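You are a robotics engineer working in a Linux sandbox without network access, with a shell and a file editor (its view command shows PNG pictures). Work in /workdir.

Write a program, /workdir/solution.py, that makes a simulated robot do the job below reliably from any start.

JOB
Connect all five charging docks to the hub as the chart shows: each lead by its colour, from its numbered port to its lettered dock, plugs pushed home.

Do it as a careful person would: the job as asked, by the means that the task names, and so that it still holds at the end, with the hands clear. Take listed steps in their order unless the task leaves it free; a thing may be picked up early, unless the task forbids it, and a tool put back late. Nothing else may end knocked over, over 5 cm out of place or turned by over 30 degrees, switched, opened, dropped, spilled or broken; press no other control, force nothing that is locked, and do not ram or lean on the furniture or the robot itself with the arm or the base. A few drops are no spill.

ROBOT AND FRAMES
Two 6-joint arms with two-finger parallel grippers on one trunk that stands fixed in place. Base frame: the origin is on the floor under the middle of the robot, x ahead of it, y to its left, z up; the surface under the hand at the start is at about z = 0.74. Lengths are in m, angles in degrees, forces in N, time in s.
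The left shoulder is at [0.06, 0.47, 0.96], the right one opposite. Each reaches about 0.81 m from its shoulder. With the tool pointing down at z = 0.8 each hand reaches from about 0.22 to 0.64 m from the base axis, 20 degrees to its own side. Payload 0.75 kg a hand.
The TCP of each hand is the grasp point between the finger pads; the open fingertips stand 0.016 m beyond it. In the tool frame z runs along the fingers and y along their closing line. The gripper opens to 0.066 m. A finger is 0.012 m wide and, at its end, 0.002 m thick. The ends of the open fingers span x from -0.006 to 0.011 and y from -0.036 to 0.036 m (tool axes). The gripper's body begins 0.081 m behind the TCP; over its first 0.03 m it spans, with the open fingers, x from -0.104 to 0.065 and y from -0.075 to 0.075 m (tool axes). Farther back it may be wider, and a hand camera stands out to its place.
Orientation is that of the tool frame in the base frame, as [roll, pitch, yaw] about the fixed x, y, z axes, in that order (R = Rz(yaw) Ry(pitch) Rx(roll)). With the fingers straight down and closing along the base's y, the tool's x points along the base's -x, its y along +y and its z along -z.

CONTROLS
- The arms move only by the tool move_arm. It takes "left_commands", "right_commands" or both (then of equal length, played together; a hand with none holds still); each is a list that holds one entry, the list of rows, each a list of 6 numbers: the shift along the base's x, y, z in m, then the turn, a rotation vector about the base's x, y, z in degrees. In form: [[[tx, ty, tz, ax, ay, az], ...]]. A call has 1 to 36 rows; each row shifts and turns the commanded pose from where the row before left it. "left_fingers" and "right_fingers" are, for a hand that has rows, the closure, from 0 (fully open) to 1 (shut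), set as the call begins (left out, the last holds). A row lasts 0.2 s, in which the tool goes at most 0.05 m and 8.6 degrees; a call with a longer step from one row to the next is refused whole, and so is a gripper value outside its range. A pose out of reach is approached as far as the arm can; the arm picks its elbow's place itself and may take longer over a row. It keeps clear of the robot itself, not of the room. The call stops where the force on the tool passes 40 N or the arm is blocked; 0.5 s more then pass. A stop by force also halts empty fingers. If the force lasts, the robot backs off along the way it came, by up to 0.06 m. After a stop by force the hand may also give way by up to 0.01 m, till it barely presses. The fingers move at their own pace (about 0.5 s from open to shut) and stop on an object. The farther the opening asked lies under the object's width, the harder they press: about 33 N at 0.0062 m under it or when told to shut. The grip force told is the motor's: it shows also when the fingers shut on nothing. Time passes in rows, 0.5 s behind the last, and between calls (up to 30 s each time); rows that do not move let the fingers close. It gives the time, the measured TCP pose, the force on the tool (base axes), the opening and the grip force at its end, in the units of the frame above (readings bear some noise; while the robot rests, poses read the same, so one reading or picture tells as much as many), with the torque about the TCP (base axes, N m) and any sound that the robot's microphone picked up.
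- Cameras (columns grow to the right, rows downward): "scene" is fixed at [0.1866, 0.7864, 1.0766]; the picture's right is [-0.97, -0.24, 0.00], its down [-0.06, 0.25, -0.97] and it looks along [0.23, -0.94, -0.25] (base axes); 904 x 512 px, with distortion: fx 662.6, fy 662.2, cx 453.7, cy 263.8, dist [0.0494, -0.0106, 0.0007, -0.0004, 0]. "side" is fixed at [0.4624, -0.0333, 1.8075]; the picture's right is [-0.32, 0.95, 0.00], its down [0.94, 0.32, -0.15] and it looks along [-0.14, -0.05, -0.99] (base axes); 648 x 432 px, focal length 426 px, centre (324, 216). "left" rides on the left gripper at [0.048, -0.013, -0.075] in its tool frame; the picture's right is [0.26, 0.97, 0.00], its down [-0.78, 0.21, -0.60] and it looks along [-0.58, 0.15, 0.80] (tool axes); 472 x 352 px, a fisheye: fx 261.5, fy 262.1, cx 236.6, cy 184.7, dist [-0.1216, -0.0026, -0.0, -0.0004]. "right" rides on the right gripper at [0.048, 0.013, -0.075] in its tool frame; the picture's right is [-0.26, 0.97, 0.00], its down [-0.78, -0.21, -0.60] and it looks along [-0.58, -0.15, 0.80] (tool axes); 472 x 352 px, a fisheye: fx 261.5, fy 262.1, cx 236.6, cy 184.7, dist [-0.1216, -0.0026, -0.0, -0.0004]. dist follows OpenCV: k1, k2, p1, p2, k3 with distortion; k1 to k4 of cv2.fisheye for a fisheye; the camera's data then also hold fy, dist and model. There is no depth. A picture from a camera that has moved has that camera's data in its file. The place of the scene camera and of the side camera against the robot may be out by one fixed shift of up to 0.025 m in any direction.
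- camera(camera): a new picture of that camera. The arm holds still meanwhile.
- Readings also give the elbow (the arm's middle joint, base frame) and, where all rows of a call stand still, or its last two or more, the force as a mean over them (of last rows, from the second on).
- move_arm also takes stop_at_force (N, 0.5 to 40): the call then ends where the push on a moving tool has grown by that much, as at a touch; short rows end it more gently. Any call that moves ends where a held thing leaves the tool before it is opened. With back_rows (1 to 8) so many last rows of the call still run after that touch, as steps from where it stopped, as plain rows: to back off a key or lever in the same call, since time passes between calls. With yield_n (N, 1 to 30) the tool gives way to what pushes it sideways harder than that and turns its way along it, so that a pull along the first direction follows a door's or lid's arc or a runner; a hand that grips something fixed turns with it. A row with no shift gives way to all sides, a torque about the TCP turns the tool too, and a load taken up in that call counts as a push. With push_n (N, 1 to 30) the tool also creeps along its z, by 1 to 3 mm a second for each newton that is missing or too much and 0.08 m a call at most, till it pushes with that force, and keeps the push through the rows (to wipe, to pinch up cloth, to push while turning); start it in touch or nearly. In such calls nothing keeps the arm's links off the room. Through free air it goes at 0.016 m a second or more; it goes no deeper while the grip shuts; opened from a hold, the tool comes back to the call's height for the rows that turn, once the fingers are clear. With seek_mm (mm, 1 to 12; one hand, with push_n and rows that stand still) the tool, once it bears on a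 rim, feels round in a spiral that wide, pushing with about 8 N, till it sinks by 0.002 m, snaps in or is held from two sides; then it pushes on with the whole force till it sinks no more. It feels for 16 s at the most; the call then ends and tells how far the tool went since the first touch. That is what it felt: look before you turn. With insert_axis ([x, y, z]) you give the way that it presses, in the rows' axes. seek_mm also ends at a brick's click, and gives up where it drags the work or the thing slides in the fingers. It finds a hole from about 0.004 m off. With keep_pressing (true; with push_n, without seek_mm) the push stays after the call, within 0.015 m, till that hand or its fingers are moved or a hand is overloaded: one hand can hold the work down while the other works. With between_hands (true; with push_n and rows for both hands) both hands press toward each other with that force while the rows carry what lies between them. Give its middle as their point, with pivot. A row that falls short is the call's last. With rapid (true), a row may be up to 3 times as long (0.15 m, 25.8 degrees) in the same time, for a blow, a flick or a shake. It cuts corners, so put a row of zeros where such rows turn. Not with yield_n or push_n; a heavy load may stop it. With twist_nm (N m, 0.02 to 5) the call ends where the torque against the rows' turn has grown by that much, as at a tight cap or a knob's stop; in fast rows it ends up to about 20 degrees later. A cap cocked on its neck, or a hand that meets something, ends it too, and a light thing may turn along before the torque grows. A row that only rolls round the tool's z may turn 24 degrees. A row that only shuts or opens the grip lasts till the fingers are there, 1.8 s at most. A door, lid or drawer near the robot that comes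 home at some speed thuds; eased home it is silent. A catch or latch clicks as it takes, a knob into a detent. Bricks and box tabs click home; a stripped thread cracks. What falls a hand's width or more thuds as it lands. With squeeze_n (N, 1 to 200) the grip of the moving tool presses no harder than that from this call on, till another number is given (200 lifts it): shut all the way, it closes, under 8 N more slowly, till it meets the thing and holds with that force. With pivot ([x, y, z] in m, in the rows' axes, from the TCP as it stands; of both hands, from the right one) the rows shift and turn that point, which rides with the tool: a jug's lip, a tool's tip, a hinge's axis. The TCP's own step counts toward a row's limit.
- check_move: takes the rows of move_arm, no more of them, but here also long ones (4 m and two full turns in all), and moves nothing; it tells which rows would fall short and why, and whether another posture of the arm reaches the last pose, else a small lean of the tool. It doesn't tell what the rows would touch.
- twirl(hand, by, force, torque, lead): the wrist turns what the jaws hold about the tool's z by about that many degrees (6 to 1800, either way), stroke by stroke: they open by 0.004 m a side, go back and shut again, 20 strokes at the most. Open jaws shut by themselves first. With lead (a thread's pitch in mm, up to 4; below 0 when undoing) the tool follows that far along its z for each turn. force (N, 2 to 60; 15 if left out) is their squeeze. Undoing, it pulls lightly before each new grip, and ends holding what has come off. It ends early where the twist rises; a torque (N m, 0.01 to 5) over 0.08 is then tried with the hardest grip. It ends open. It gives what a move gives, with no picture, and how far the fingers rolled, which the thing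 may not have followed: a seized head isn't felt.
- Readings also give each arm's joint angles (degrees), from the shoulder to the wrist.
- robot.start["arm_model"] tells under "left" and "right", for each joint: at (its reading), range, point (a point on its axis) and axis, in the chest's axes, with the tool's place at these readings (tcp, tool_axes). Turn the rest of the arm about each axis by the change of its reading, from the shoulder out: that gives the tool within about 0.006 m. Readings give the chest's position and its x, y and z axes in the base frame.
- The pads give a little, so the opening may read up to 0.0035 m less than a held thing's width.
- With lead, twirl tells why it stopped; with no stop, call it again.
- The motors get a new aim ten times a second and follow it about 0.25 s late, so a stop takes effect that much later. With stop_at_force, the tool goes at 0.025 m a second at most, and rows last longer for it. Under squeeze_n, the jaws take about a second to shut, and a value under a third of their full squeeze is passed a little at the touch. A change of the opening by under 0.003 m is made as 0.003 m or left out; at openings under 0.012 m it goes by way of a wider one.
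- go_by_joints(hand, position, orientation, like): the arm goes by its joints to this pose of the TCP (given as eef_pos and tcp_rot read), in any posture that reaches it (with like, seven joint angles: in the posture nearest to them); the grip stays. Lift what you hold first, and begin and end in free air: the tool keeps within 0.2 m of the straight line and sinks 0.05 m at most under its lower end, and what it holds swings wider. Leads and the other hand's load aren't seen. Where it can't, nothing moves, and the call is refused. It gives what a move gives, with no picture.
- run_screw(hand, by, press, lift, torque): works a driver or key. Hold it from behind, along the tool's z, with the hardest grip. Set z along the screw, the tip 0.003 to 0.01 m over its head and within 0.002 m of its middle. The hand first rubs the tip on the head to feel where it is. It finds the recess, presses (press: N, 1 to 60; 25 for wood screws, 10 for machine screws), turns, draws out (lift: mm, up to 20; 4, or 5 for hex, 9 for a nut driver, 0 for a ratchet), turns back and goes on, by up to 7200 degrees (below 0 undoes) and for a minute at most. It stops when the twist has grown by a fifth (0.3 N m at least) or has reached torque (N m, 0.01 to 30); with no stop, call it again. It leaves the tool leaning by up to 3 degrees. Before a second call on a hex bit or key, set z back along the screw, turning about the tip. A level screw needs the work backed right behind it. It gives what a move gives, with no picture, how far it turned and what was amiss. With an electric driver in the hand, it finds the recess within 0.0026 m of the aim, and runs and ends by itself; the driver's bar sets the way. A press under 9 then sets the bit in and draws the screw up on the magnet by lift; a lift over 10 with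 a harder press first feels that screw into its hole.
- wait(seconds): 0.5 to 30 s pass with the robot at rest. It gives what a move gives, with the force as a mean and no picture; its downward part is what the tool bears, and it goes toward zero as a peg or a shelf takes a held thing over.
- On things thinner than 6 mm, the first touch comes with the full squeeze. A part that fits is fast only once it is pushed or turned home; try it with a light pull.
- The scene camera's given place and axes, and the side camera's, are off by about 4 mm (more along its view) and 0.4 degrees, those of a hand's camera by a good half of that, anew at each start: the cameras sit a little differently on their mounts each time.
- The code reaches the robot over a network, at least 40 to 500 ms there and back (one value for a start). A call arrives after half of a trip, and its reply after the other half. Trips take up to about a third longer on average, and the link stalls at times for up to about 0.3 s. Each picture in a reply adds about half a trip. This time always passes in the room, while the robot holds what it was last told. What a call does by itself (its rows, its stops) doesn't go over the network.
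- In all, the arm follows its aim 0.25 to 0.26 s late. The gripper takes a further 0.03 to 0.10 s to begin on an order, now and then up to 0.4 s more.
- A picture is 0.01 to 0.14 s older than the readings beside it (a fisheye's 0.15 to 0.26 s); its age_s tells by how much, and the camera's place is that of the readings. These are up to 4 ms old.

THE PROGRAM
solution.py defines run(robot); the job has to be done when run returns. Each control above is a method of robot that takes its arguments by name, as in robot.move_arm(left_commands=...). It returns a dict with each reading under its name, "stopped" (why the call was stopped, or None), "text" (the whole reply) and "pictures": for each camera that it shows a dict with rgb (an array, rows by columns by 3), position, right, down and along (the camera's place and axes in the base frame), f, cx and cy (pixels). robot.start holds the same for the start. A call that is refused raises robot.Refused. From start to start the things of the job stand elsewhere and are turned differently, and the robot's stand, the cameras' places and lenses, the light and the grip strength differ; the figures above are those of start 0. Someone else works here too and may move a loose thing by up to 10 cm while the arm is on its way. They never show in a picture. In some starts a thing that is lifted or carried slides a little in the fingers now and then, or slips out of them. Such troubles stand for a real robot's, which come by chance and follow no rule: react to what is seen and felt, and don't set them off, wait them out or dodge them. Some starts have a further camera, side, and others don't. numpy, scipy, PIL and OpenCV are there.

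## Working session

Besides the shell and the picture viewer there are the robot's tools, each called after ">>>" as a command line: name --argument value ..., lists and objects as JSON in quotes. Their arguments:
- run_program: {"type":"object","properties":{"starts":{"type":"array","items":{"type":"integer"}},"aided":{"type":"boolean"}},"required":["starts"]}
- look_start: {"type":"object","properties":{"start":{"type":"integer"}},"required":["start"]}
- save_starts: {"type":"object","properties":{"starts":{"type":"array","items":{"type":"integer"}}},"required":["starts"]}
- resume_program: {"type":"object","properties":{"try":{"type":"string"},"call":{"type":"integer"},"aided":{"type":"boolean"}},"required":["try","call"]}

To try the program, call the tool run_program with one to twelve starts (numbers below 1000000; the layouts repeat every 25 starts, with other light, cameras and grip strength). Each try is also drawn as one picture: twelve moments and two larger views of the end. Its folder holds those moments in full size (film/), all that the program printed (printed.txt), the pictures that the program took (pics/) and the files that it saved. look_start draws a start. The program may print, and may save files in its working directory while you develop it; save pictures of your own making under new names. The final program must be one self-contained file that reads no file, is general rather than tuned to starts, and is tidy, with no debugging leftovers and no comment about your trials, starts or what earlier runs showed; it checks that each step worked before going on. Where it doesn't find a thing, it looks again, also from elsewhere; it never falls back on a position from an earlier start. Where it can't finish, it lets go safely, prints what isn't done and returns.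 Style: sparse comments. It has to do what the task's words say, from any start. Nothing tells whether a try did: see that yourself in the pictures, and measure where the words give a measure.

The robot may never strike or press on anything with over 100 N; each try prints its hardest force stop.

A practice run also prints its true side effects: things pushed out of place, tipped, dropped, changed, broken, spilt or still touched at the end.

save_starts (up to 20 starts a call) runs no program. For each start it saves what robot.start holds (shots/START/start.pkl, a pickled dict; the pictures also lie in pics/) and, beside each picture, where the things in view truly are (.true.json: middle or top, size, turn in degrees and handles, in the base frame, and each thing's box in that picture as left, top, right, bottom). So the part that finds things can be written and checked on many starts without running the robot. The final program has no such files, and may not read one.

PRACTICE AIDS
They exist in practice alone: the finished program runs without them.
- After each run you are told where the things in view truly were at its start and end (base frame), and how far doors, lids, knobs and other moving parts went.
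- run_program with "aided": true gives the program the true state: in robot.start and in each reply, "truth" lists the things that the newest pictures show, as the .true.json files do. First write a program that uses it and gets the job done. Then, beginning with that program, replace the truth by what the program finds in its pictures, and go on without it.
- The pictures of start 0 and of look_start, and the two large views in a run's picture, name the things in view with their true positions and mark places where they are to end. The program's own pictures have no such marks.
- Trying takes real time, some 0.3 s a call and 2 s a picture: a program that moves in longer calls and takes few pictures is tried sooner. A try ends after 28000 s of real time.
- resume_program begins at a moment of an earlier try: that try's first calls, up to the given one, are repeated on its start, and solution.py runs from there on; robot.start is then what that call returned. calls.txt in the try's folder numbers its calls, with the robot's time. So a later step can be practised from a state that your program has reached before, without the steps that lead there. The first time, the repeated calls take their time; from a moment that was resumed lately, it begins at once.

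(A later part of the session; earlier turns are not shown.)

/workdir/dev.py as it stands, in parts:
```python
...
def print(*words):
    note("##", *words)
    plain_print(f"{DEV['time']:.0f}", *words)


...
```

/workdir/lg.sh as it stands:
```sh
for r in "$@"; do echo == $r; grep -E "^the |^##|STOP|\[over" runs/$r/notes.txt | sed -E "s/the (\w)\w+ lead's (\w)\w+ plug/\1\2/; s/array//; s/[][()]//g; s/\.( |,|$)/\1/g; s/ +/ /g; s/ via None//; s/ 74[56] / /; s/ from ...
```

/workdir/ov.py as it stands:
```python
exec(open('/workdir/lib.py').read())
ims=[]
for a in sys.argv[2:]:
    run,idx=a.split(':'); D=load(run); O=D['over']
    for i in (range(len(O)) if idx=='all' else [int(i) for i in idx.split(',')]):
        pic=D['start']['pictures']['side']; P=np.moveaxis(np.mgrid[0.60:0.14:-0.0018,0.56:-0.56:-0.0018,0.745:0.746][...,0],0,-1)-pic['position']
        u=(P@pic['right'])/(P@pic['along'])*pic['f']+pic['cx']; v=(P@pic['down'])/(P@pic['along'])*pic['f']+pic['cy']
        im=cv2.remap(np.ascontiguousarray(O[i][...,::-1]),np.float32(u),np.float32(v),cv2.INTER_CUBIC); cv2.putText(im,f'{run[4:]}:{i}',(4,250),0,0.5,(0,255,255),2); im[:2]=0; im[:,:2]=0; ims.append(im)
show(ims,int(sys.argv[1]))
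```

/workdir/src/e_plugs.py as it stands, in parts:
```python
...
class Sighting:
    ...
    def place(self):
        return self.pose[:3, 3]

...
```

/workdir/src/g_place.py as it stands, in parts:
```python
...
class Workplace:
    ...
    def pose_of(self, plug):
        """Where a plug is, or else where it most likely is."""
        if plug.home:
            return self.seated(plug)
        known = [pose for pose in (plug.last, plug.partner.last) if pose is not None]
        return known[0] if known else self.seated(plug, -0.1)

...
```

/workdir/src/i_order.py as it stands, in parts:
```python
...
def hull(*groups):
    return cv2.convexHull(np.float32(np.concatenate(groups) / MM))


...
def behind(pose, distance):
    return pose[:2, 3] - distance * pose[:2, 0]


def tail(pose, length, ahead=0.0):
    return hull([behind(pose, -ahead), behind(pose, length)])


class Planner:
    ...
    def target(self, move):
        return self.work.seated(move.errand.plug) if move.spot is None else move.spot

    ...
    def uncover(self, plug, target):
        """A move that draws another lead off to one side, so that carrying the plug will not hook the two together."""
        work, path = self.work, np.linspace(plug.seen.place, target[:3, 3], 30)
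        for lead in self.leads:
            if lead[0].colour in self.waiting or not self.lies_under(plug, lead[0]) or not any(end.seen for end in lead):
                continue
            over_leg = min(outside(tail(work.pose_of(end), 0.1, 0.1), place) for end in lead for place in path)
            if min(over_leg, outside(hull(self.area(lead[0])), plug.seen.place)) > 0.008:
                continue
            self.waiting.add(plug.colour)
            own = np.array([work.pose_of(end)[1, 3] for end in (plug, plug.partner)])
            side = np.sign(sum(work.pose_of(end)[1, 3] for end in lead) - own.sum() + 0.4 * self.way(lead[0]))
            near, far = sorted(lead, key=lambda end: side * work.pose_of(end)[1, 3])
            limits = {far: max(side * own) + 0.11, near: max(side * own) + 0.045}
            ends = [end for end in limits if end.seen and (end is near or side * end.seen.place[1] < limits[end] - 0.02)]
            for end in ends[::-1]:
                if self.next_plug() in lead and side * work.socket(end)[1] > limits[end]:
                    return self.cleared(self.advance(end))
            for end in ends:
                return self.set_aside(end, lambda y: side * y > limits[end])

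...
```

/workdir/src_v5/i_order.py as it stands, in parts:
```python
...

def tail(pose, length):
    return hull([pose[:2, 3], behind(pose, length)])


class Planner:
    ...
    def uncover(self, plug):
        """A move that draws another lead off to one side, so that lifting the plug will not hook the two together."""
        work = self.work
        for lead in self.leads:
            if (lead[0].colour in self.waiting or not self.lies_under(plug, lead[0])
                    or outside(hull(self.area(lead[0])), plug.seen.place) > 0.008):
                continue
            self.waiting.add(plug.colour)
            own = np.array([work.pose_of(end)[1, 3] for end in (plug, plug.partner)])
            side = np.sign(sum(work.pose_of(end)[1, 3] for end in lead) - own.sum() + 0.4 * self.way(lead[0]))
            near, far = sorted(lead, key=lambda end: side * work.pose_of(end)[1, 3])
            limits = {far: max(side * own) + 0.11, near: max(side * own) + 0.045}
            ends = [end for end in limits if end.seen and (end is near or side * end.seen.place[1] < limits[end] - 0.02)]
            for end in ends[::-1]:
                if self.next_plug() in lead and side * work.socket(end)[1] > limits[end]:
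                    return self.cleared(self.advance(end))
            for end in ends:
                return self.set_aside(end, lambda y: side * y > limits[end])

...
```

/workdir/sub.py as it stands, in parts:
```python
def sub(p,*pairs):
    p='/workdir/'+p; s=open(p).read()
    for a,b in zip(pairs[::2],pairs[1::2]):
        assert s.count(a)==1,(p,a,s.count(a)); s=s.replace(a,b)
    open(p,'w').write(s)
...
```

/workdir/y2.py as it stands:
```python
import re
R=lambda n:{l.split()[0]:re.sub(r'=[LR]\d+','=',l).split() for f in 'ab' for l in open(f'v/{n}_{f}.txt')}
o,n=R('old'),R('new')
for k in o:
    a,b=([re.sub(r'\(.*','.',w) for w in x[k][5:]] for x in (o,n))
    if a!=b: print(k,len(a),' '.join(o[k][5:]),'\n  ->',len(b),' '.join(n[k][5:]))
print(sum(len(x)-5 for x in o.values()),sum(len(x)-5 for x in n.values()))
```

View /workdir/v/c.png

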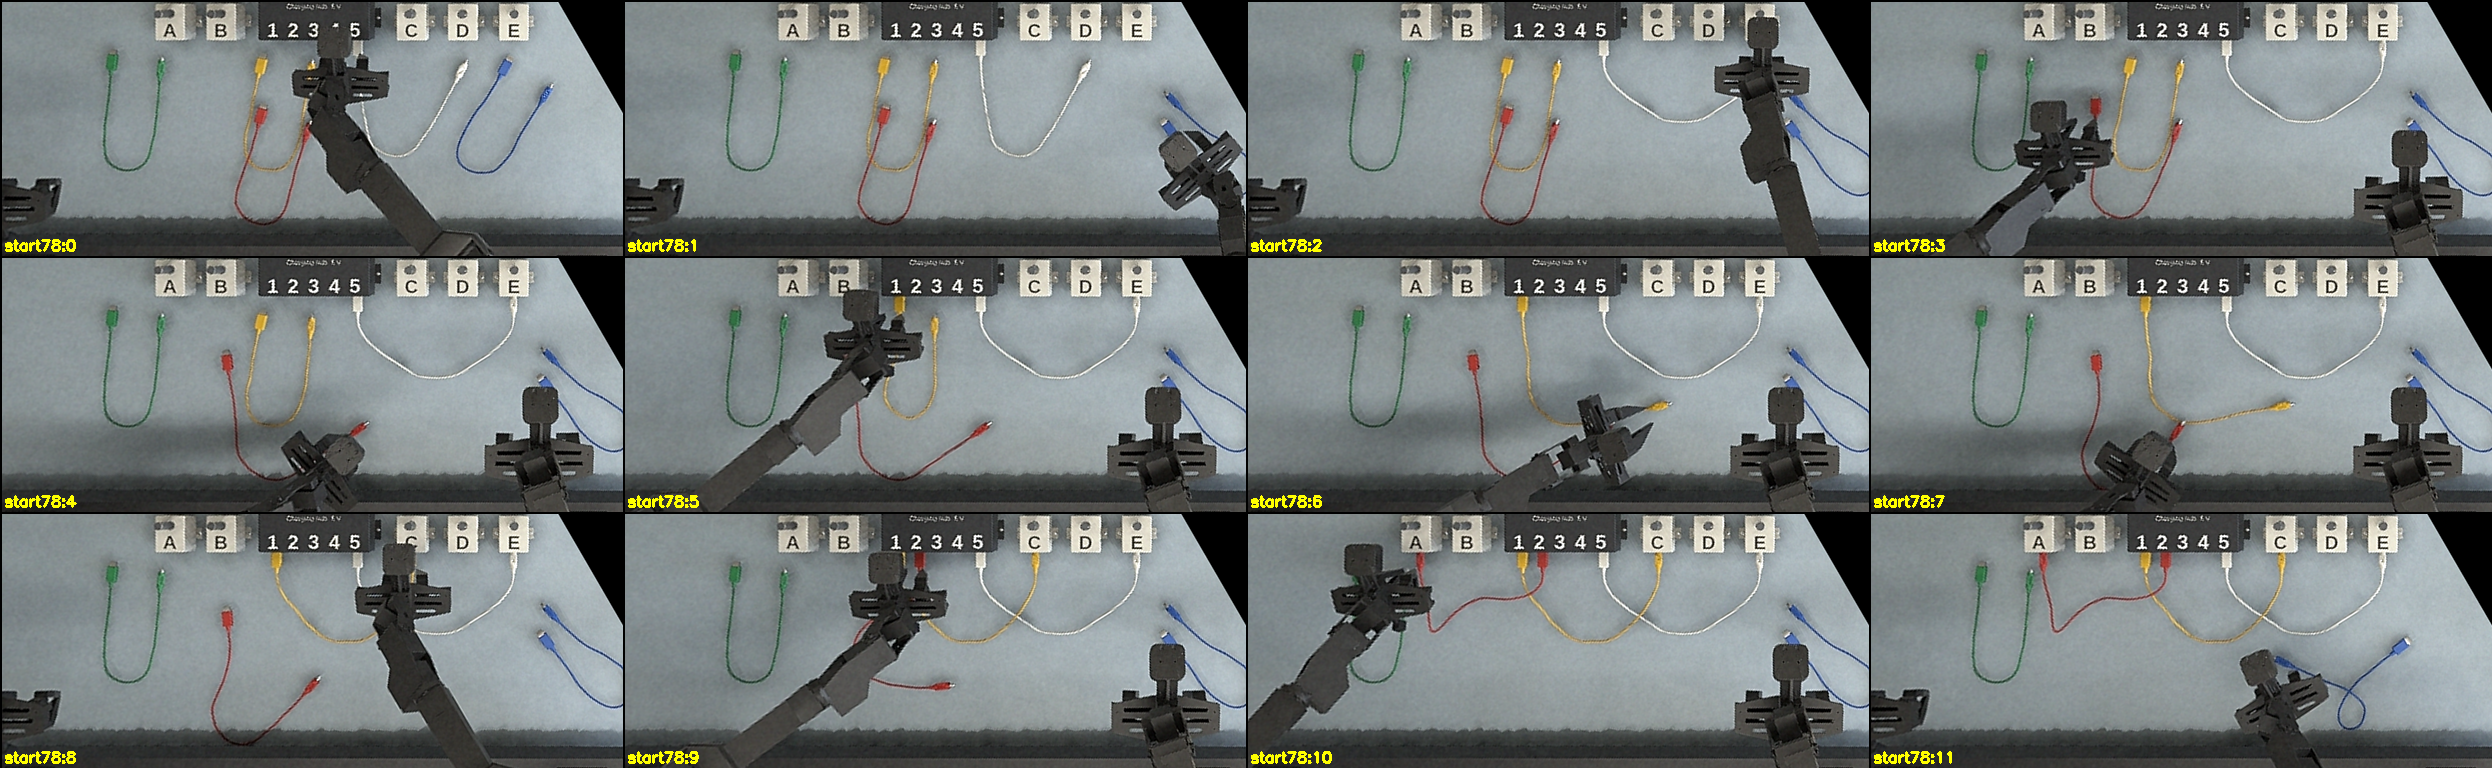

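View /workdir/v/b.png

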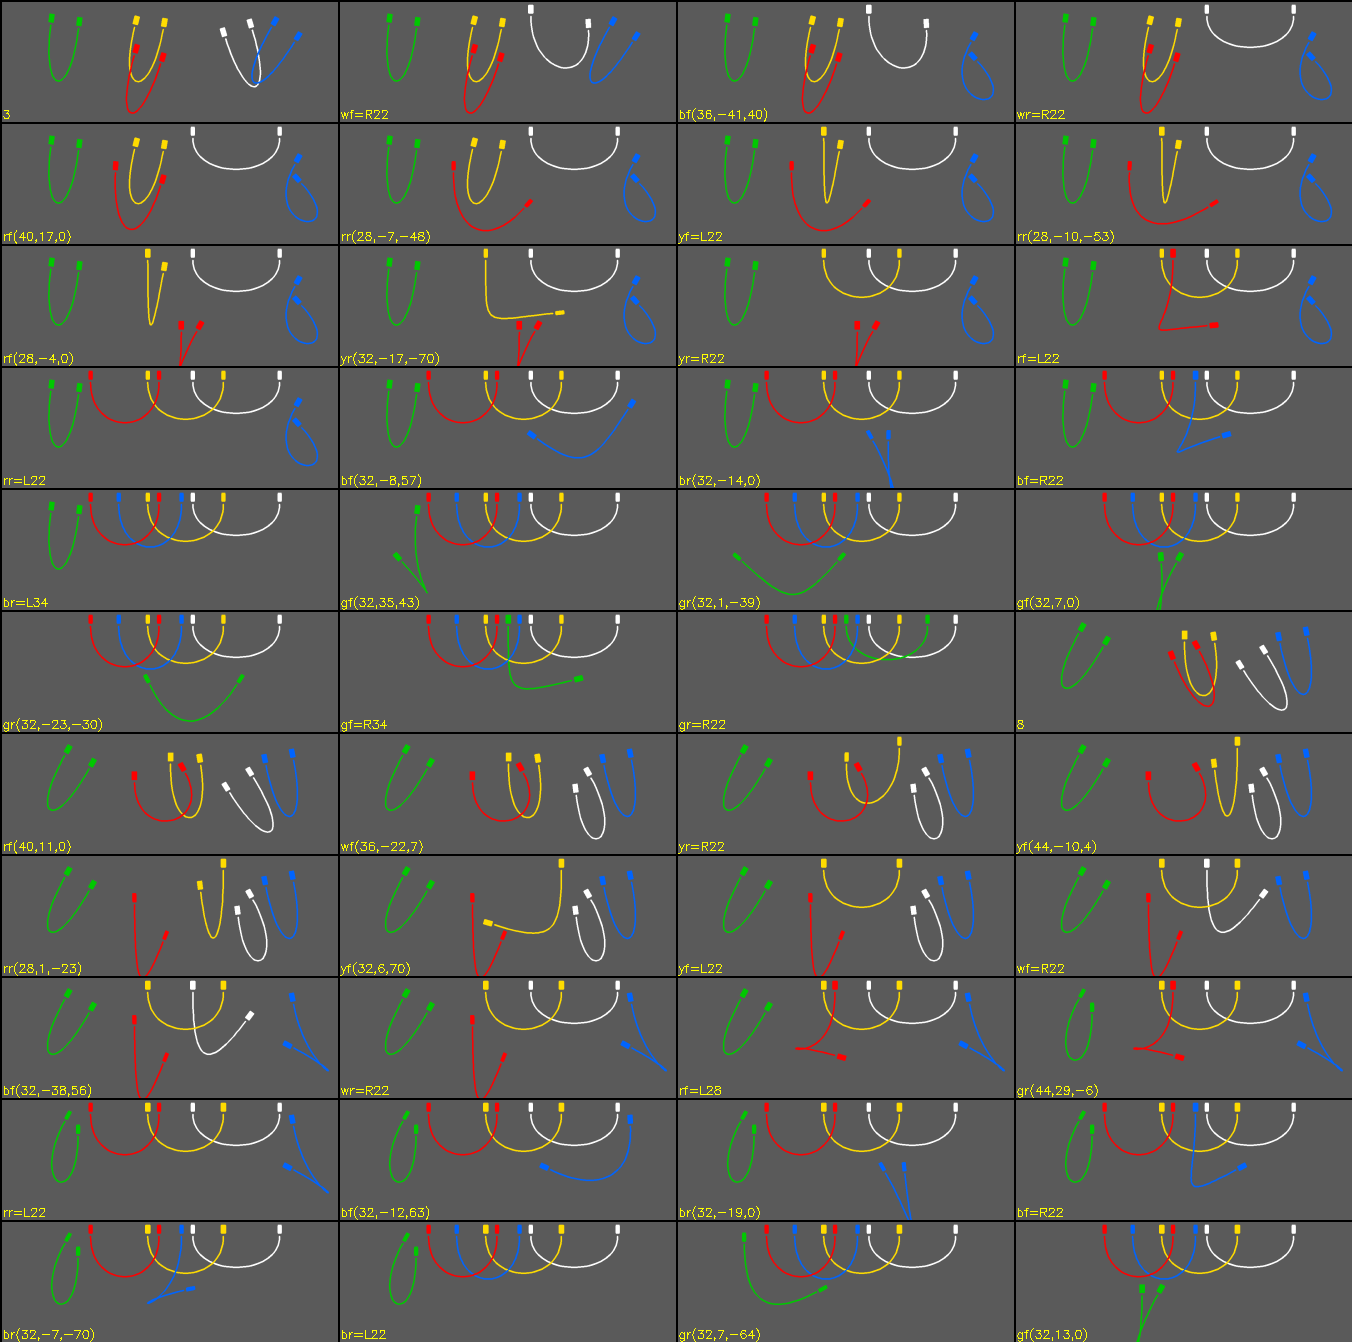

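```bash
cd /workdir; grep crossing runs/022_start89/notes.txt; bash lg.sh 022_start89 | head -12; cat > e1.py <<'E'
from sub import *
sub('src/i_order.py','''def tail(pose, length, ahead=0.0):
    return hull([behind(pose, -ahead), behind(pose, length)])''','''def tail(pose, length):
    return hull([pose[:2, 3], behind(pose, length)])''','tail(work.pose_of(end), 0.1, 0.1), place)','tail(work.pose_of(end), 0.1), place)',
'''        work, path = self.work, np.linspace(plug.seen.place, target[:3, 3], 30)
''','''        work = self.work
        path = np.linspace((plug.seen.place[:2], behind(plug.seen.pose, 0.11)), target[:2, 3], 30)[3:].reshape(-1, 2)
''')
E
python3 e1.py; python3 build.py; (python3 p1.py 0 1 2 3 4 5 6 7 8 9 10 11 12 > v/new_a.txt &  python3 p1.py 13 14 15 16 17 18 19 20 21 22 23 24 > v/new_b.txt; wait); grep -v '^[lr]' v/new_a.txt > v/t; mv v/t v/new_a.txt; grep -v '^[lr]' v/new_b.txt > v/t; mv v/t v/new_b.txt; python3 y2.py
```

```text
crossing white blue []
== 022_start89

rr A L22 388 40 15 via 281.1, 60 , -17 @0
yf 1 L28 435 -31 -12 @1
wf 5 R22 398 -179 -29 via 401.1, -220 , 0 @2
yr C R22 423 -120 -32 @3
wf 5 R22 402 -219 -28 @4
br B R8 379 -376 -35 via 361.1, -400 , 0 @5
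bf 4 R28 430 -303 -32 via 301.1, -310 , 0 @6
wr E R22 362 -257 -52 @7
gf 3 L34 402 299 29 via 401.1, 420 , 17 @8
gr D L15 444 222 29 via 441.1, 330 , 0 @9
2191 lines
6 22 wf(28,3,37) rr(44,10,0) yf(35,7,20) wf(28,12,49) yf= wr(32,-20,-30) yr= wf= bf(30,-31,17) wr= rf= gr(40,29,-0) rr= bf(32,-7,53) br(32,-13,0) bf= br= gr(32,7,-51) gf(32,13,0) gr(30,-13,-25) gf= gr= 
  -> 22 wf(28,3,37) rr(44,10,0) yf(35,7,20) wr(40,-22,0) wf(28,-19,42) yf= yr= wf= bf(32,-39,39) wr= rf= gr(40,29,-0) rr= bf(32,-7,53) br(32,-13,0) bf= br= gr(32,7,-51) gf(32,13,0) gr(30,-13,-25) gf= gr=
14 21 rr(30,8,-15) yf= wf(40,-22,0) yr= wf= bf(32,-37,34) wr= gf(44,40,0) gr(44,33,0) rf= rr(32,-1,-70) rr= gr(32,10,-59) gf(32,16,0) gr(32,-14,-30) gf= gr= bf(32,-5,49) br(32,-11,0) bf= br= 
  -> 22 rr(30,8,-15) yf= wf(40,-22,0) yr= wf= wr(36,-23,-61) bf(32,-37,34) wr= gf(44,40,0) gr(44,33,0) rf= rr(32,-1,-70) rr= gr(32,10,-59) gf(32,16,0) gr(32,-13,-27) gf= gr= bf(32,-5,49) br(32,-11,0) bf= br=
18 23 rf(36,21,41) rr(30,20,-33) yf= yr= br(40,-29,0) wf(32,3,52) wr(32,-5,0) wf= bf(30,-20,16) wr= rf= gf(44,40,0) gr(28,29,-52) rr= gf(32,35,0) gr(30,3,-41) gf= gr(32,-14,-70) gr= bf(32,1,48) br(30,-5,0) bf= br= 
  -> 23 rf(36,21,41) rr(30,20,-33) yf= yr= wf(32,3,52) wr(32,-5,0) wf= br(32,-23,-1) bf(28,-20,3) wr= rf= gf(44,40,0) gr(28,29,-52) rr= gf(32,35,0) gr(30,3,-41) gf= gr(32,-15,-70) gr= bf(32,6,27) br(32,-0,0) bf= br=
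21 19 yf(32,8,47) rr(40,12,-31) yf= wf(40,-22,17) yr= wf= bf(32,-36,38) wr= rf= rr= bf(32,-8,60) br(32,-14,0) bf= br= gf(32,34,38) gr(30,0,-43) gf= gr(32,-18,-70) gr= 
  -> 18 yf(32,8,47) rr(40,12,-31) yf= wf(40,-22,17) yr= wf= bf(32,-36,38) wr= rf= rr= bf(32,-8,60) br(32,-14,0) bf= br= gf(32,34,38) gr(32,-1,-39) gf= gr=
517 517
```

```bash
cd /workdir; python3 p1.py 6 >/dev/null; cp v/b.png v/p6.png;  python3 p1.py 18 >/dev/null; python3 -c "
import cv2,numpy as np
a=cv2.imread('v/p6.png');b=cv2.imread('v/b.png');h=122
cv2.imwrite('v/c.png',np.vstack([a[:h*3],b[:h*3]]));print(a.shape)"; ls -d runs/*start{6,31,56,18,43,68} 2>/dev/null
```

```text
(732, 1352, 3)
runs/017_start18
runs/018_start6
runs/021_start56
runs/021_start68
```

View /workdir/v/c.png

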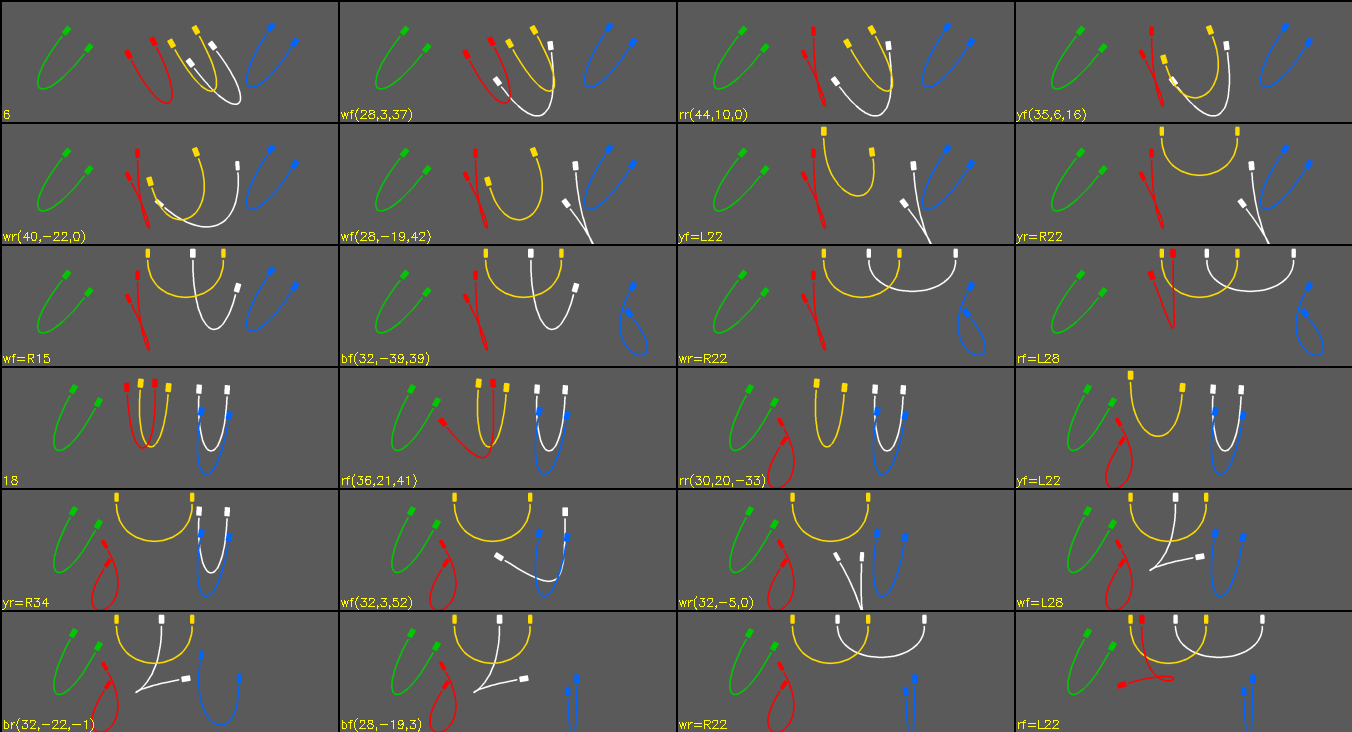

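>>> run_program --starts '[115,106,118,114,108,109,105,110]' --aided true

```text
start 115: the program ran to its end; ended at 986 s after 806 calls; force stops 0; side effects: none; picture: runs/023_start115/film.png
truly, at the start (base frame, m): red lead middle [0.299, 0.109, 0.743]; red flat plug middle [0.41, 0.17, 0.745], turned -83.0 degrees; red round plug middle [0.419, 0.08, 0.746], turned -84.0 degrees; blue lead middle [0.325, -0.34, 0.742]; blue flat plug middle [0.447, -0.37, 0.745], turned -125.0 degrees; blue round plug middle [0.396, -0.444, 0.746], turned -125.0 degrees; yellow lead middle [0.318, -0.049, 0.744]; yellow flat plug middle [0.423, 0.018, 0.745], turned -78.0 degrees; yellow round plug middle [0.442, -0.071, 0.746], turned -79.0 degrees; green lead middle [0.368, 0.158, 0.742]; green flat plug middle [0.487, 0.199, 0.745], turned -92.0 degrees; green round plug middle [0.484, 0.109, 0.746], turned -92.0 degrees; white lead middle [0.306, -0.125, 0.742]; white flat plug middle [0.429, -0.147, 0.745], turned -119.0 degrees; white round plug middle [0.383, -0.224, 0.746], turned -121.0 degrees; docked battery middle [0.572, -0.175, 0.805], turned -90.0 degrees
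truly, at the end (base frame, m): red lead middle [0.432, 0.141, 0.758]; red flat plug middle [0.51, 0.031, 0.774], turned -90.0 degrees; red round plug middle [0.511, 0.25, 0.773], turned -90.0 degrees; blue lead middle [0.427, 0.079, 0.768]; blue flat plug middle [0.51, -0.041, 0.774], turned -90.0 degrees; blue round plug middle [0.511, 0.16, 0.774], turned -90.0 degrees; yellow lead middle [0.41, -0.055, 0.754]; yellow flat plug middle [0.51, 0.067, 0.774], turned -90.0 degrees; yellow round plug middle [0.511, -0.175, 0.773], turned -90.0 degrees; green lead middle [0.413, -0.134, 0.756]; green flat plug middle [0.51, -0.005, 0.774], turned -89.0 degrees; green round plug middle [0.511, -0.265, 0.774], turned -90.0 degrees; white lead middle [0.417, -0.217, 0.757]; white flat plug middle [0.51, -0.077, 0.774], turned -90.0 degrees; white round plug middle [0.511, -0.355, 0.774], turned -90.0 degrees; docked battery middle [0.572, -0.355, 0.805], turned -90.0 degrees
200 a cable lies across the white lead's flat plug
215       !! right hand out of reach, approached as far as the arm can: row 2 (row 2: the arm would meet the robot's body; short by 0.007 m and 0.0 degrees)
221       !! right hand out of reach, approached as far as the arm can: row 4 (row 4: the arm would meet the robot's body; short by 0.012 m and 0.0 degrees)
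221 the right arm was stopped: out of reach
232       !! right hand out of reach, approached as far as the arm can: row 4 (row 4: the arm would meet the robot's body; short by 0.008 m and 0.0 degrees)
238 the right arm was stopped: out of reach
251       !! right hand out of reach, approached as far as the arm can: row 4 (row 4: the arm would meet the robot's body; short by 0.01 m and 0.0 degrees)
258 the right arm was stopped: out of reach
267       !! right hand out of reach, approached as far as the arm can: row 4 (row 4: the arm would meet the robot's body; short by 0.009 m and 0.0 degrees)
274 the right arm was stopped: out of reach
288       !! right hand out of reach, approached as far as the arm can: row 4 (row 4: the arm would meet the robot's body; short by 0.009 m and 0.0 degrees)
295 the right arm was stopped: out of reach
304       !! right hand out of reach, approached as far as the arm can: row 4 (row 4: the arm would meet the robot's body; short by 0.009 m and 0.0 degrees)
311 the right arm was stopped: out of reach
320       !! right hand out of reach, approached as far as the arm can: row 4 (row 4: the arm would meet the robot's body; short by 0.009 m and 0.0 degrees)
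327 the right arm was stopped: out of reach
335       !! right hand out of reach, approached as far as the arm can: row 4 (row 4: the arm would meet the robot's body; short by 0.01 m and 0.0 degrees)
342 the right arm was stopped: out of reach
986 calls 806 time 985.7 cpu 128.676859809

start 106: the program ran to its end; ended at 1227 s after 645 calls; force stops 0; side effects: none; picture: runs/023_start106/film.png
truly, at the start (base frame, m): red lead middle [0.283, 0.036, 0.742]; red flat plug middle [0.366, 0.129, 0.745], turned -63.0 degrees; red round plug middle [0.407, 0.049, 0.746], turned -63.0 degrees; blue lead middle [0.33, -0.301, 0.742]; blue flat plug middle [0.453, -0.327, 0.745], turned -123.0 degrees; blue round plug middle [0.404, -0.403, 0.746], turned -123.0 degrees; yellow lead middle [0.32, -0.104, 0.742]; yellow flat plug middle [0.401, -0.009, 0.745], turned -61.0 degrees; yellow round plug middle [0.444, -0.087, 0.746], turned -61.0 degrees; green lead middle [0.322, 0.364, 0.742]; green flat plug middle [0.442, 0.327, 0.745], turned -128.0 degrees; green round plug middle [0.386, 0.256, 0.746], turned -128.0 degrees; white lead middle [0.273, -0.175, 0.743]; white flat plug middle [0.339, -0.069, 0.745], turned -53.0 degrees; white round plug middle [0.394, -0.14, 0.746], turned -53.0 degrees; docked battery middle [0.572, 0.16, 0.805], turned -90.0 degrees
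truly, at the end (base frame, m): red lead middle [0.43, 0.139, 0.757]; red flat plug middle [0.51, 0.031, 0.773], turned -91.0 degrees; red round plug middle [0.511, 0.25, 0.773], turned -90.0 degrees; blue lead middle [0.348, 0.122, 0.751]; blue flat plug middle [0.327, -0.042, 0.745], turned 13.0 degrees; blue round plug middle [0.511, 0.16, 0.774], turned 90.0 degrees; yellow lead middle [0.41, -0.056, 0.753]; yellow flat plug middle [0.51, 0.067, 0.773], turned -90.0 degrees; yellow round plug middle [0.511, -0.175, 0.774], turned -90.0 degrees; green lead middle [0.342, 0.025, 0.751]; green flat plug middle [0.51, -0.005, 0.774], turned -90.0 degrees; green round plug middle [0.28, -0.1, 0.746], turned -165.0 degrees; white lead middle [0.418, -0.216, 0.755]; white flat plug middle [0.51, -0.077, 0.774], turned -90.0 degrees; white round plug middle [0.511, -0.355, 0.773], turned -90.0 degrees; docked battery middle [0.572, -0.355, 0.805], turned -90.0 degrees
s
684 the blue lead's flat plug is not where it was
744 the blue lead's flat plug is not where it was
748 the blue lead's flat plug is not where it was
756 the blue lead's flat plug is not where it was
763 the blue lead's flat plug is not where it was
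770 the blue lead's flat plug is not where it was
777 the blue lead's flat plug is not where it was
784 the blue lead's flat plug is not where it was
791 the blue lead's flat plug is not where it was
798 the blue lead's flat plug is not where it was
805 the blue lead's flat plug is not where it was
813 the blue lead's flat plug is not where it was
820 the blue lead's flat plug is not where it was
827 the blue lead's flat plug is not where it was
834 the blue lead's flat plug is not where it was
841 the blue lead's flat plug is not where it was
848 the blue lead's flat plug is not where it was
855 the blue lead's flat plug is not where it was
862 the blue lead's flat plug is not where it was
869 the blue lead's flat plug is not where it was
876 the blue lead's flat plug is not where it was
882 the blue lead's flat plug is not where it was
889 the blue lead's flat plug is not where it was
896 the blue lead's flat plug is not where it was
903 the blue lead's flat plug is not where it was
910 the blue lead's flat plug is not where it was
917 the blue lead's flat plug is not where it was
924 the blue lead's flat plug is not where it was
931 the blue lead's flat plug is not where it was
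938 the blue lead's flat plug is not where it was
945 the blue lead's flat plug is not where it was
952 the blue lead's flat plug is not where it was
960 the blue lead's flat plug is not where it was
975 the grip on the blue lead's round plug is not right (8.9 mm)
990 the grip on the blue lead's round plug is not right (8.9 mm)
1005 the grip on the blue lead's round plug is not right (8.9 mm)
1020 the grip on the blue lead's round plug is not right (8.9 mm)
1227 not done: the red lead's flat plug is not home
1227 not done: the red lead's round plug is not home
1227 not done: the yellow lead's flat plug is not home
1227 not done: the yellow lead's round plug is not home
1227 not done: the green lead's flat plug is not home
1227 not done: the green lead's round plug is not home
1227 not done: the blue lead's flat plug is not home
1227 not done: the blue lead's round plug is not home
1227 not done: the white lead's flat plug is not home
1227 not done: the white lead's round plug is not home
1227 calls 645 time 1226.9 cpu 117.546189707

start 118: the program ran to its end; ended at 1208 s after 824 calls; force stops 0; side effects: none; picture: runs/023_start118/film.png
truly, at the start (base frame, m): red lead middle [0.362, 0.081, 0.743]; red flat plug middle [0.472, 0.134, 0.745], turned -87.0 degrees; red round plug middle [0.485, 0.044, 0.746], turned -89.0 degrees; blue lead middle [0.273, -0.13, 0.742]; blue flat plug middle [0.395, -0.104, 0.745], turned -99.0 degrees; blue round plug middle [0.382, -0.193, 0.746], turned -99.0 degrees; yellow lead middle [0.362, 0.056, 0.742]; yellow flat plug middle [0.485, 0.09, 0.745], turned -94.0 degrees; yellow round plug middle [0.471, 0.001, 0.746], turned -94.0 degrees; green lead middle [0.342, 0.321, 0.742]; green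 flat plug middle [0.466, 0.305, 0.745], turned -118.0 degrees; green round plug middle [0.424, 0.225, 0.746], turned -118.0 degrees; white lead middle [0.349, -0.131, 0.743]; white flat plug middle [0.466, -0.097, 0.745], turned -92.0 degrees; white round plug middle [0.464, -0.187, 0.746], turned -92.0 degrees; docked battery middle [0.572, -0.165, 0.805], turned -90.0 degrees
truly, at the end (base frame, m): red lead middle [0.375, 0.093, 0.753]; red flat plug middle [0.51, 0.131, 0.774], turned -90.0 degrees; red round plug middle [0.323, 0.072, 0.748], turned 29.0 degrees; blue lead middle [0.423, 0.169, 0.769]; blue flat plug middle [0.51, 0.059, 0.774], turned -90.0 degrees; blue round plug middle [0.511, 0.26, 0.773], turned -89.0 degrees; yellow lead middle [0.41, 0.045, 0.753]; yellow flat plug middle [0.51, 0.167, 0.774], turned -89.0 degrees; yellow round plug middle [0.511, -0.075, 0.774], turned -90.0 degrees; green lead middle [0.415, -0.027, 0.757]; green flat plug middle [0.511, 0.095, 0.774], turned -90.0 degrees; green round plug middle [0.511, -0.165, 0.774], turned -92.0 degrees; white lead middle [0.418, -0.115, 0.755]; white flat plug middle [0.51, 0.023, 0.774], turned -90.0 degrees; white round plug middle [0.51, -0.255, 0.773], turned -89.0 degrees; docked battery middle [0.572, 0.35, 0.805], turned -90.0 degrees
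389 the red lead's flat plug has to be taken another way
448 a cable lies across the green lead's round plug
467 the red lead's round plug cannot be taken up
572 the red lead's round plug cannot be taken up
673 the red lead's round plug cannot be taken up
766 the red lead's round plug cannot be taken up
1145 the red lead's round plug has to be taken another way
1184 a cable lies across the red lead's round plug
1208 not done: the red lead's round plug is not home
1208 calls 824 time 1207.5 cpu 149.515797139

start 114: the program ran to its end; ended at 838 s after 505 calls; force stops 0; side effects: none; picture: runs/023_start114/film.png
truly, at the start (base frame, m): red lead middle [0.266, 0.048, 0.742]; red flat plug middle [0.37, 0.124, 0.745], turned -71.0 degrees; red round plug middle [0.386, 0.037, 0.746], turned -77.0 degrees; blue lead middle [0.301, -0.284, 0.742]; blue flat plug middle [0.429, -0.304, 0.745], turned -124.0 degrees; blue round plug middle [0.378, -0.378, 0.746], turned -125.0 degrees; yellow lead middle [0.314, -0.057, 0.742]; yellow flat plug middle [0.436, -0.033, 0.745], turned -101.0 degrees; yellow round plug middle [0.421, -0.122, 0.746], turned -100.0 degrees; green lead middle [0.321, 0.2, 0.742]; green flat plug middle [0.4, 0.296, 0.745], turned -61.0 degrees; green round plug middle [0.445, 0.218, 0.746], turned -61.0 degrees; white lead middle [0.271, -0.168, 0.742]; white flat plug middle [0.395, -0.179, 0.745], turned -116.0 degrees; white round plug middle [0.356, -0.26, 0.746], turned -116.0 degrees; docked battery middle [0.572, 0.16, 0.805], turned -90.0 degrees
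truly, at the end (base frame, m): red lead middle [0.431, 0.14, 0.759]; red flat plug middle [0.511, 0.031, 0.774], turned -90.0 degrees; red round plug middle [0.511, 0.25, 0.774], turned -90.0 degrees; blue lead middle [0.425, 0.071, 0.768]; blue flat plug middle [0.51, -0.041, 0.774], turned -91.0 degrees; blue round plug middle [0.511, 0.16, 0.773], turned -90.0 degrees; yellow lead middle [0.41, -0.056, 0.754]; yellow flat plug middle [0.51, 0.067, 0.774], turned -90.0 degrees; yellow round plug middle [0.511, -0.175, 0.774], turned -90.0 degrees; green lead middle [0.413, -0.136, 0.757]; green flat plug middle [0.51, -0.005, 0.774], turned -89.0 degrees; green round plug middle [0.511, -0.265, 0.774], turned -89.0 degrees; white lead middle [0.417, -0.216, 0.755]; white flat plug middle [0.51, -0.078, 0.773], turned -90.0 degrees; white round plug middle [0.51, -0.355, 0.773], turned -90.0 degrees; docked battery middle [0.572, -0.355, 0.805], turned -90.0 degrees
837 calls 505 time 837.3 cpu 72.708292182

start 108: the program ran to its end; ended at 1026 s after 612 calls; force stops 0; side effects: none; picture: runs/023_start108/film.png
truly, at the start (base frame, m): red lead middle [0.308, -0.056, 0.742]; red flat plug middle [0.395, 0.035, 0.745], turned -68.0 degrees; red round plug middle [0.428, -0.043, 0.746], turned -62.0 degrees; blue lead middle [0.348, -0.372, 0.742]; blue flat plug middle [0.455, -0.307, 0.745], turned -79.0 degrees; blue round plug middle [0.472, -0.395, 0.746], turned -79.0 degrees; yellow lead middle [0.342, -0.06, 0.743]; yellow flat plug middle [0.46, -0.007, 0.745], turned -91.0 degrees; yellow round plug middle [0.456, -0.099, 0.746], turned -81.0 degrees; green lead middle [0.361, 0.34, 0.742]; green flat plug middle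 [0.485, 0.322, 0.745], turned -119.0 degrees; green round plug middle [0.442, 0.243, 0.746], turned -119.0 degrees; white lead middle [0.289, -0.282, 0.742]; white flat plug middle [0.365, -0.183, 0.745], turned -58.0 degrees; white round plug middle [0.413, -0.259, 0.746], turned -58.0 degrees; docked battery middle [0.572, 0.16, 0.805], turned -90.0 degrees
truly, at the end (base frame, m): red lead middle [0.433, 0.165, 0.765]; red flat plug middle [0.51, 0.031, 0.773], turned -90.0 degrees; red round plug middle [0.511, 0.25, 0.773], turned -90.0 degrees; blue lead middle [0.427, 0.079, 0.767]; blue flat plug middle [0.51, -0.041, 0.774], turned -90.0 degrees; blue round plug middle [0.511, 0.16, 0.774], turned -89.0 degrees; yellow lead middle [0.41, -0.055, 0.753]; yellow flat plug middle [0.51, 0.067, 0.774], turned -90.0 degrees; yellow round plug middle [0.511, -0.175, 0.773], turned -90.0 degrees; green lead middle [0.413, -0.134, 0.757]; green flat plug middle [0.51, -0.005, 0.774], turned -90.0 degrees; green round plug middle [0.51, -0.265, 0.773], turned -89.0 degrees; white lead middle [0.418, -0.216, 0.755]; white flat plug middle [0.51, -0.078, 0.774], turned -90.0 degrees; white round plug middle [0.51, -0.355, 0.773], turned -90.0 degrees; docked battery middle [0.572, -0.355, 0.805], turned -90.0 degrees
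419 the white lead's round plug does not show from close by
545 the red lead's round plug is not where it was
1025 calls 612 time 1025.3 cpu 91.679892272

start 109: the program ran to its end; ended at 753 s after 551 calls; force stops 0; side effects: none; picture: runs/023_start109/film.png
truly, at the start (base frame, m): red lead middle [0.34, -0.075, 0.742]; red flat plug middle [0.464, -0.064, 0.745], turned -106.0 degrees; red round plug middle [0.44, -0.15, 0.746], turned -108.0 degrees; blue lead middle [0.322, -0.508, 0.742]; blue flat plug middle [0.396, -0.407, 0.745], turned -57.0 degrees; blue round plug middle [0.445, -0.482, 0.746], turned -57.0 degrees; yellow lead middle [0.338, -0.136, 0.743]; yellow flat plug middle [0.458, -0.106, 0.745], turned -96.0 degrees; yellow round plug middle [0.449, -0.195, 0.746], turned -96.0 degrees; green lead middle [0.343, 0.053, 0.742]; green flat plug middle [0.422, 0.151, 0.745], turned -60.0 degrees; green round plug middle [0.467, 0.073, 0.746], turned -60.0 degrees; white lead middle [0.312, -0.276, 0.742]; white flat plug middle [0.432, -0.241, 0.745], turned -95.0 degrees; white round plug middle [0.424, -0.331, 0.746], turned -95.0 degrees; docked battery middle [0.572, 0.06, 0.805], turned -90.0 degrees
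truly, at the end (base frame, m): red lead middle [0.433, 0.066, 0.766]; red flat plug middle [0.51, -0.069, 0.774], turned -90.0 degrees; red round plug middle [0.511, 0.15, 0.774], turned -90.0 degrees; blue lead middle [0.428, -0.016, 0.768]; blue flat plug middle [0.51, -0.141, 0.774], turned -91.0 degrees; blue round plug middle [0.511, 0.06, 0.774], turned -90.0 degrees; yellow lead middle [0.41, -0.155, 0.754]; yellow flat plug middle [0.51, -0.033, 0.774], turned -90.0 degrees; yellow round plug middle [0.511, -0.275, 0.774], turned -90.0 degrees; green lead middle [0.413, -0.235, 0.756]; green flat plug middle [0.51, -0.105, 0.774], turned -90.0 degrees; green round plug middle [0.511, -0.365, 0.773], turned -90.0 degrees; white lead middle [0.418, -0.316, 0.756]; white flat plug middle [0.51, -0.177, 0.774], turned -90.0 degrees; white round plug middle [0.511, -0.455, 0.774], turned -90.0 degrees; docked battery middle [0.572, -0.365, 0.805], turned -90.0 degrees
328 the red lead's flat plug is not where it was
399 the red lead's round plug is not where it was
593 the blue lead's round plug has to be taken another way
753 calls 551 time 752.8 cpu 84.615858878

start 105: the program ran to its end; ended at 728 s after 587 calls; force stops 0; side effects: none; picture: runs/023_start105/film.png
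truly, at the start (base frame, m): red lead middle [0.3, 0.078, 0.742]; red flat plug middle [0.408, 0.141, 0.745], turned -81.0 degrees; red round plug middle [0.423, 0.052, 0.746], turned -81.0 degrees; blue lead middle [0.253, -0.218, 0.742]; blue flat plug middle [0.379, -0.218, 0.745], turned -111.0 degrees; blue round plug middle [0.347, -0.302, 0.746], turned -111.0 degrees; yellow lead middle [0.328, -0.074, 0.742]; yellow flat plug middle [0.429, -0.001, 0.745], turned -75.0 degrees; yellow round plug middle [0.453, -0.087, 0.746], turned -75.0 degrees; green lead middle [0.381, 0.351, 0.742]; green flat plug middle [0.506, 0.338, 0.745], turned -117.0 degrees; green round plug middle [0.466, 0.257, 0.746], turned -117.0 degrees; white lead middle [0.333, -0.181, 0.744]; white flat plug middle [0.447, -0.139, 0.745], turned -90.0 degrees; white round plug middle [0.447, -0.229, 0.746], turned -90.0 degrees; docked battery middle [0.572, 0.16, 0.805], turned -90.0 degrees
truly, at the end (base frame, m): red lead middle [0.431, 0.139, 0.758]; red flat plug middle [0.51, 0.031, 0.774], turned -90.0 degrees; red round plug middle [0.511, 0.25, 0.773], turned -90.0 degrees; blue lead middle [0.427, 0.078, 0.766]; blue flat plug middle [0.51, -0.041, 0.774], turned -91.0 degrees; blue round plug middle [0.511, 0.16, 0.773], turned -90.0 degrees; yellow lead middle [0.41, -0.055, 0.753]; yellow flat plug middle [0.51, 0.067, 0.774], turned -90.0 degrees; yellow round plug middle [0.511, -0.175, 0.774], turned -90.0 degrees; green lead middle [0.413, -0.134, 0.757]; green flat plug middle [0.51, -0.005, 0.774], turned -90.0 degrees; green round plug middle [0.511, -0.265, 0.774], turned -90.0 degrees; white lead middle [0.419, -0.215, 0.754]; white flat plug middle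 [0.51, -0.077, 0.774], turned -90.0 degrees; white round plug middle [0.51, -0.355, 0.773], turned -90.0 degrees; docked battery middle [0.572, -0.355, 0.805], turned -90.0 degrees
728 calls 587 time 727.8 cpu 79.538072264

start 110: the program ran to its end; ended at 697 s after 506 calls; force stops 0; side effects: none; picture: runs/023_start110/film.png
truly, at the start (base frame, m): red lead middle [0.271, 0.125, 0.743]; red flat plug middle [0.388, 0.166, 0.745], turned -92.0 degrees; red round plug middle [0.387, 0.075, 0.746], turned -93.0 degrees; blue lead middle [0.365, -0.344, 0.742]; blue flat plug middle [0.478, -0.289, 0.745], turned -85.0 degrees; blue round plug middle [0.486, -0.379, 0.746], turned -85.0 degrees; yellow lead middle [0.341, 0.047, 0.742]; yellow flat plug middle [0.453, 0.081, 0.745], turned -104.0 degrees; yellow round plug middle [0.46, -0.01, 0.746], turned -93.0 degrees; green lead middle [0.295, 0.255, 0.742]; green flat plug middle [0.368, 0.357, 0.745], turned -56.0 degrees; green round plug middle [0.418, 0.282, 0.746], turned -56.0 degrees; white lead middle [0.264, -0.168, 0.742]; white flat plug middle [0.368, -0.098, 0.745], turned -77.0 degrees; white round plug middle [0.388, -0.186, 0.746], turned -77.0 degrees; docked battery middle [0.572, -0.125, 0.805], turned -90.0 degrees
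truly, at the end (base frame, m): red lead middle [0.432, 0.19, 0.758]; red flat plug middle [0.51, 0.081, 0.774], turned -90.0 degrees; red round plug middle [0.511, 0.3, 0.774], turned -91.0 degrees; blue lead middle [0.427, 0.129, 0.767]; blue flat plug middle [0.51, 0.009, 0.774], turned -90.0 degrees; blue round plug middle [0.511, 0.21, 0.774], turned -90.0 degrees; yellow lead middle [0.41, -0.006, 0.754]; yellow flat plug middle [0.51, 0.117, 0.774], turned -90.0 degrees; yellow round plug middle [0.511, -0.125, 0.774], turned -90.0 degrees; green lead middle [0.413, -0.084, 0.757]; green flat plug middle [0.511, 0.045, 0.774], turned -90.0 degrees; green round plug middle [0.511, -0.215, 0.774], turned -90.0 degrees; white lead middle [0.418, -0.166, 0.756]; white flat plug middle [0.51, -0.027, 0.774], turned -90.0 degrees; white round plug middle [0.51, -0.305, 0.774], turned -90.0 degrees; docked battery middle [0.572, -0.305, 0.805], turned -90.0 degrees
697 calls 506 time 697.4 cpu 72.986676706
```

```bash
cd /workdir; cp -r src src_v6; bash lg.sh 023_start106 | awk '!/^## bf is not/ || c++<3' | head -48; python3 ov.py 5 023_start106:all
```

```text
== 023_start106

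wf 5 R22 335 -68 36 via 273.4, 30 , 38 @0
wr E R15 388 -138 37 via 393.4, -220 , 0 @1
rr A L22 400 48 28 via 433.4, 100 , 0 @2
yf 1 R22 394 -9 29 via 313.4, 80 , 42 @3
wf 5 L22 275 34 39 via 273.4, 90 , 61
## wf does not show close by
wf 5 R8 281 27 63 via 273.4, -200 , 47
## wf is not where it was
yf 1 L22 316 81 43 @4
yr C R22 436 -87 27 @5
wf 5 R22 281 27 63 @6
bf 4 R22 447 -326 -36 via 313.4, -400 , 46 @7
wr E R22 395 -218 -12 @8
rf 2 L28 360 129 23 @9
gr D L8 378 256 -35 via 353.4, 290 , -24 @10
rr A L22 438 105 20 @11
br B R22 398 -401 -36 via 313.4, -170 , 12 @12
bf 4 R22 311 -402 44 via 313.4, -240 , 0
## bf is not where it was
bf 4 R22 305 -370 -61 via 313.4, -240 , 0 @13
br B R15 305 -167 27 via 313.4, 60 , 31 @14
bf 4 R22 313 -240 -3
## bf is not where it was
bf 4 R22 322 -216 -64
## bf is not where it was
bf 4 R22 316 65 68
bf 4 R22 319 -218 -64
bf 4 R22 316 64 68
bf 4 R22 319 -219 -64
bf 4 R22 316 64 68
bf 4 R22 319 -219 -64
bf 4 R22 316 64 68
bf 4 R22 319 -219 -64
bf 4 R22 316 64 68
bf 4 R22 319 -219 -64
bf 4 R22 316 63 68
bf 4 R22 319 -219 -64
bf 4 R22 316 63 68
bf 4 R22 319 -218 -64
bf 4 R22 316 64 68
bf 4 R22 319 -219 -64
bf 4 R22 316 64 68
bf 4 R22 319 -218 -64
bf 4 R22 316 63 68
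bf 4 R22 319 -219 -64
bf 4 R22 316 63 68
```

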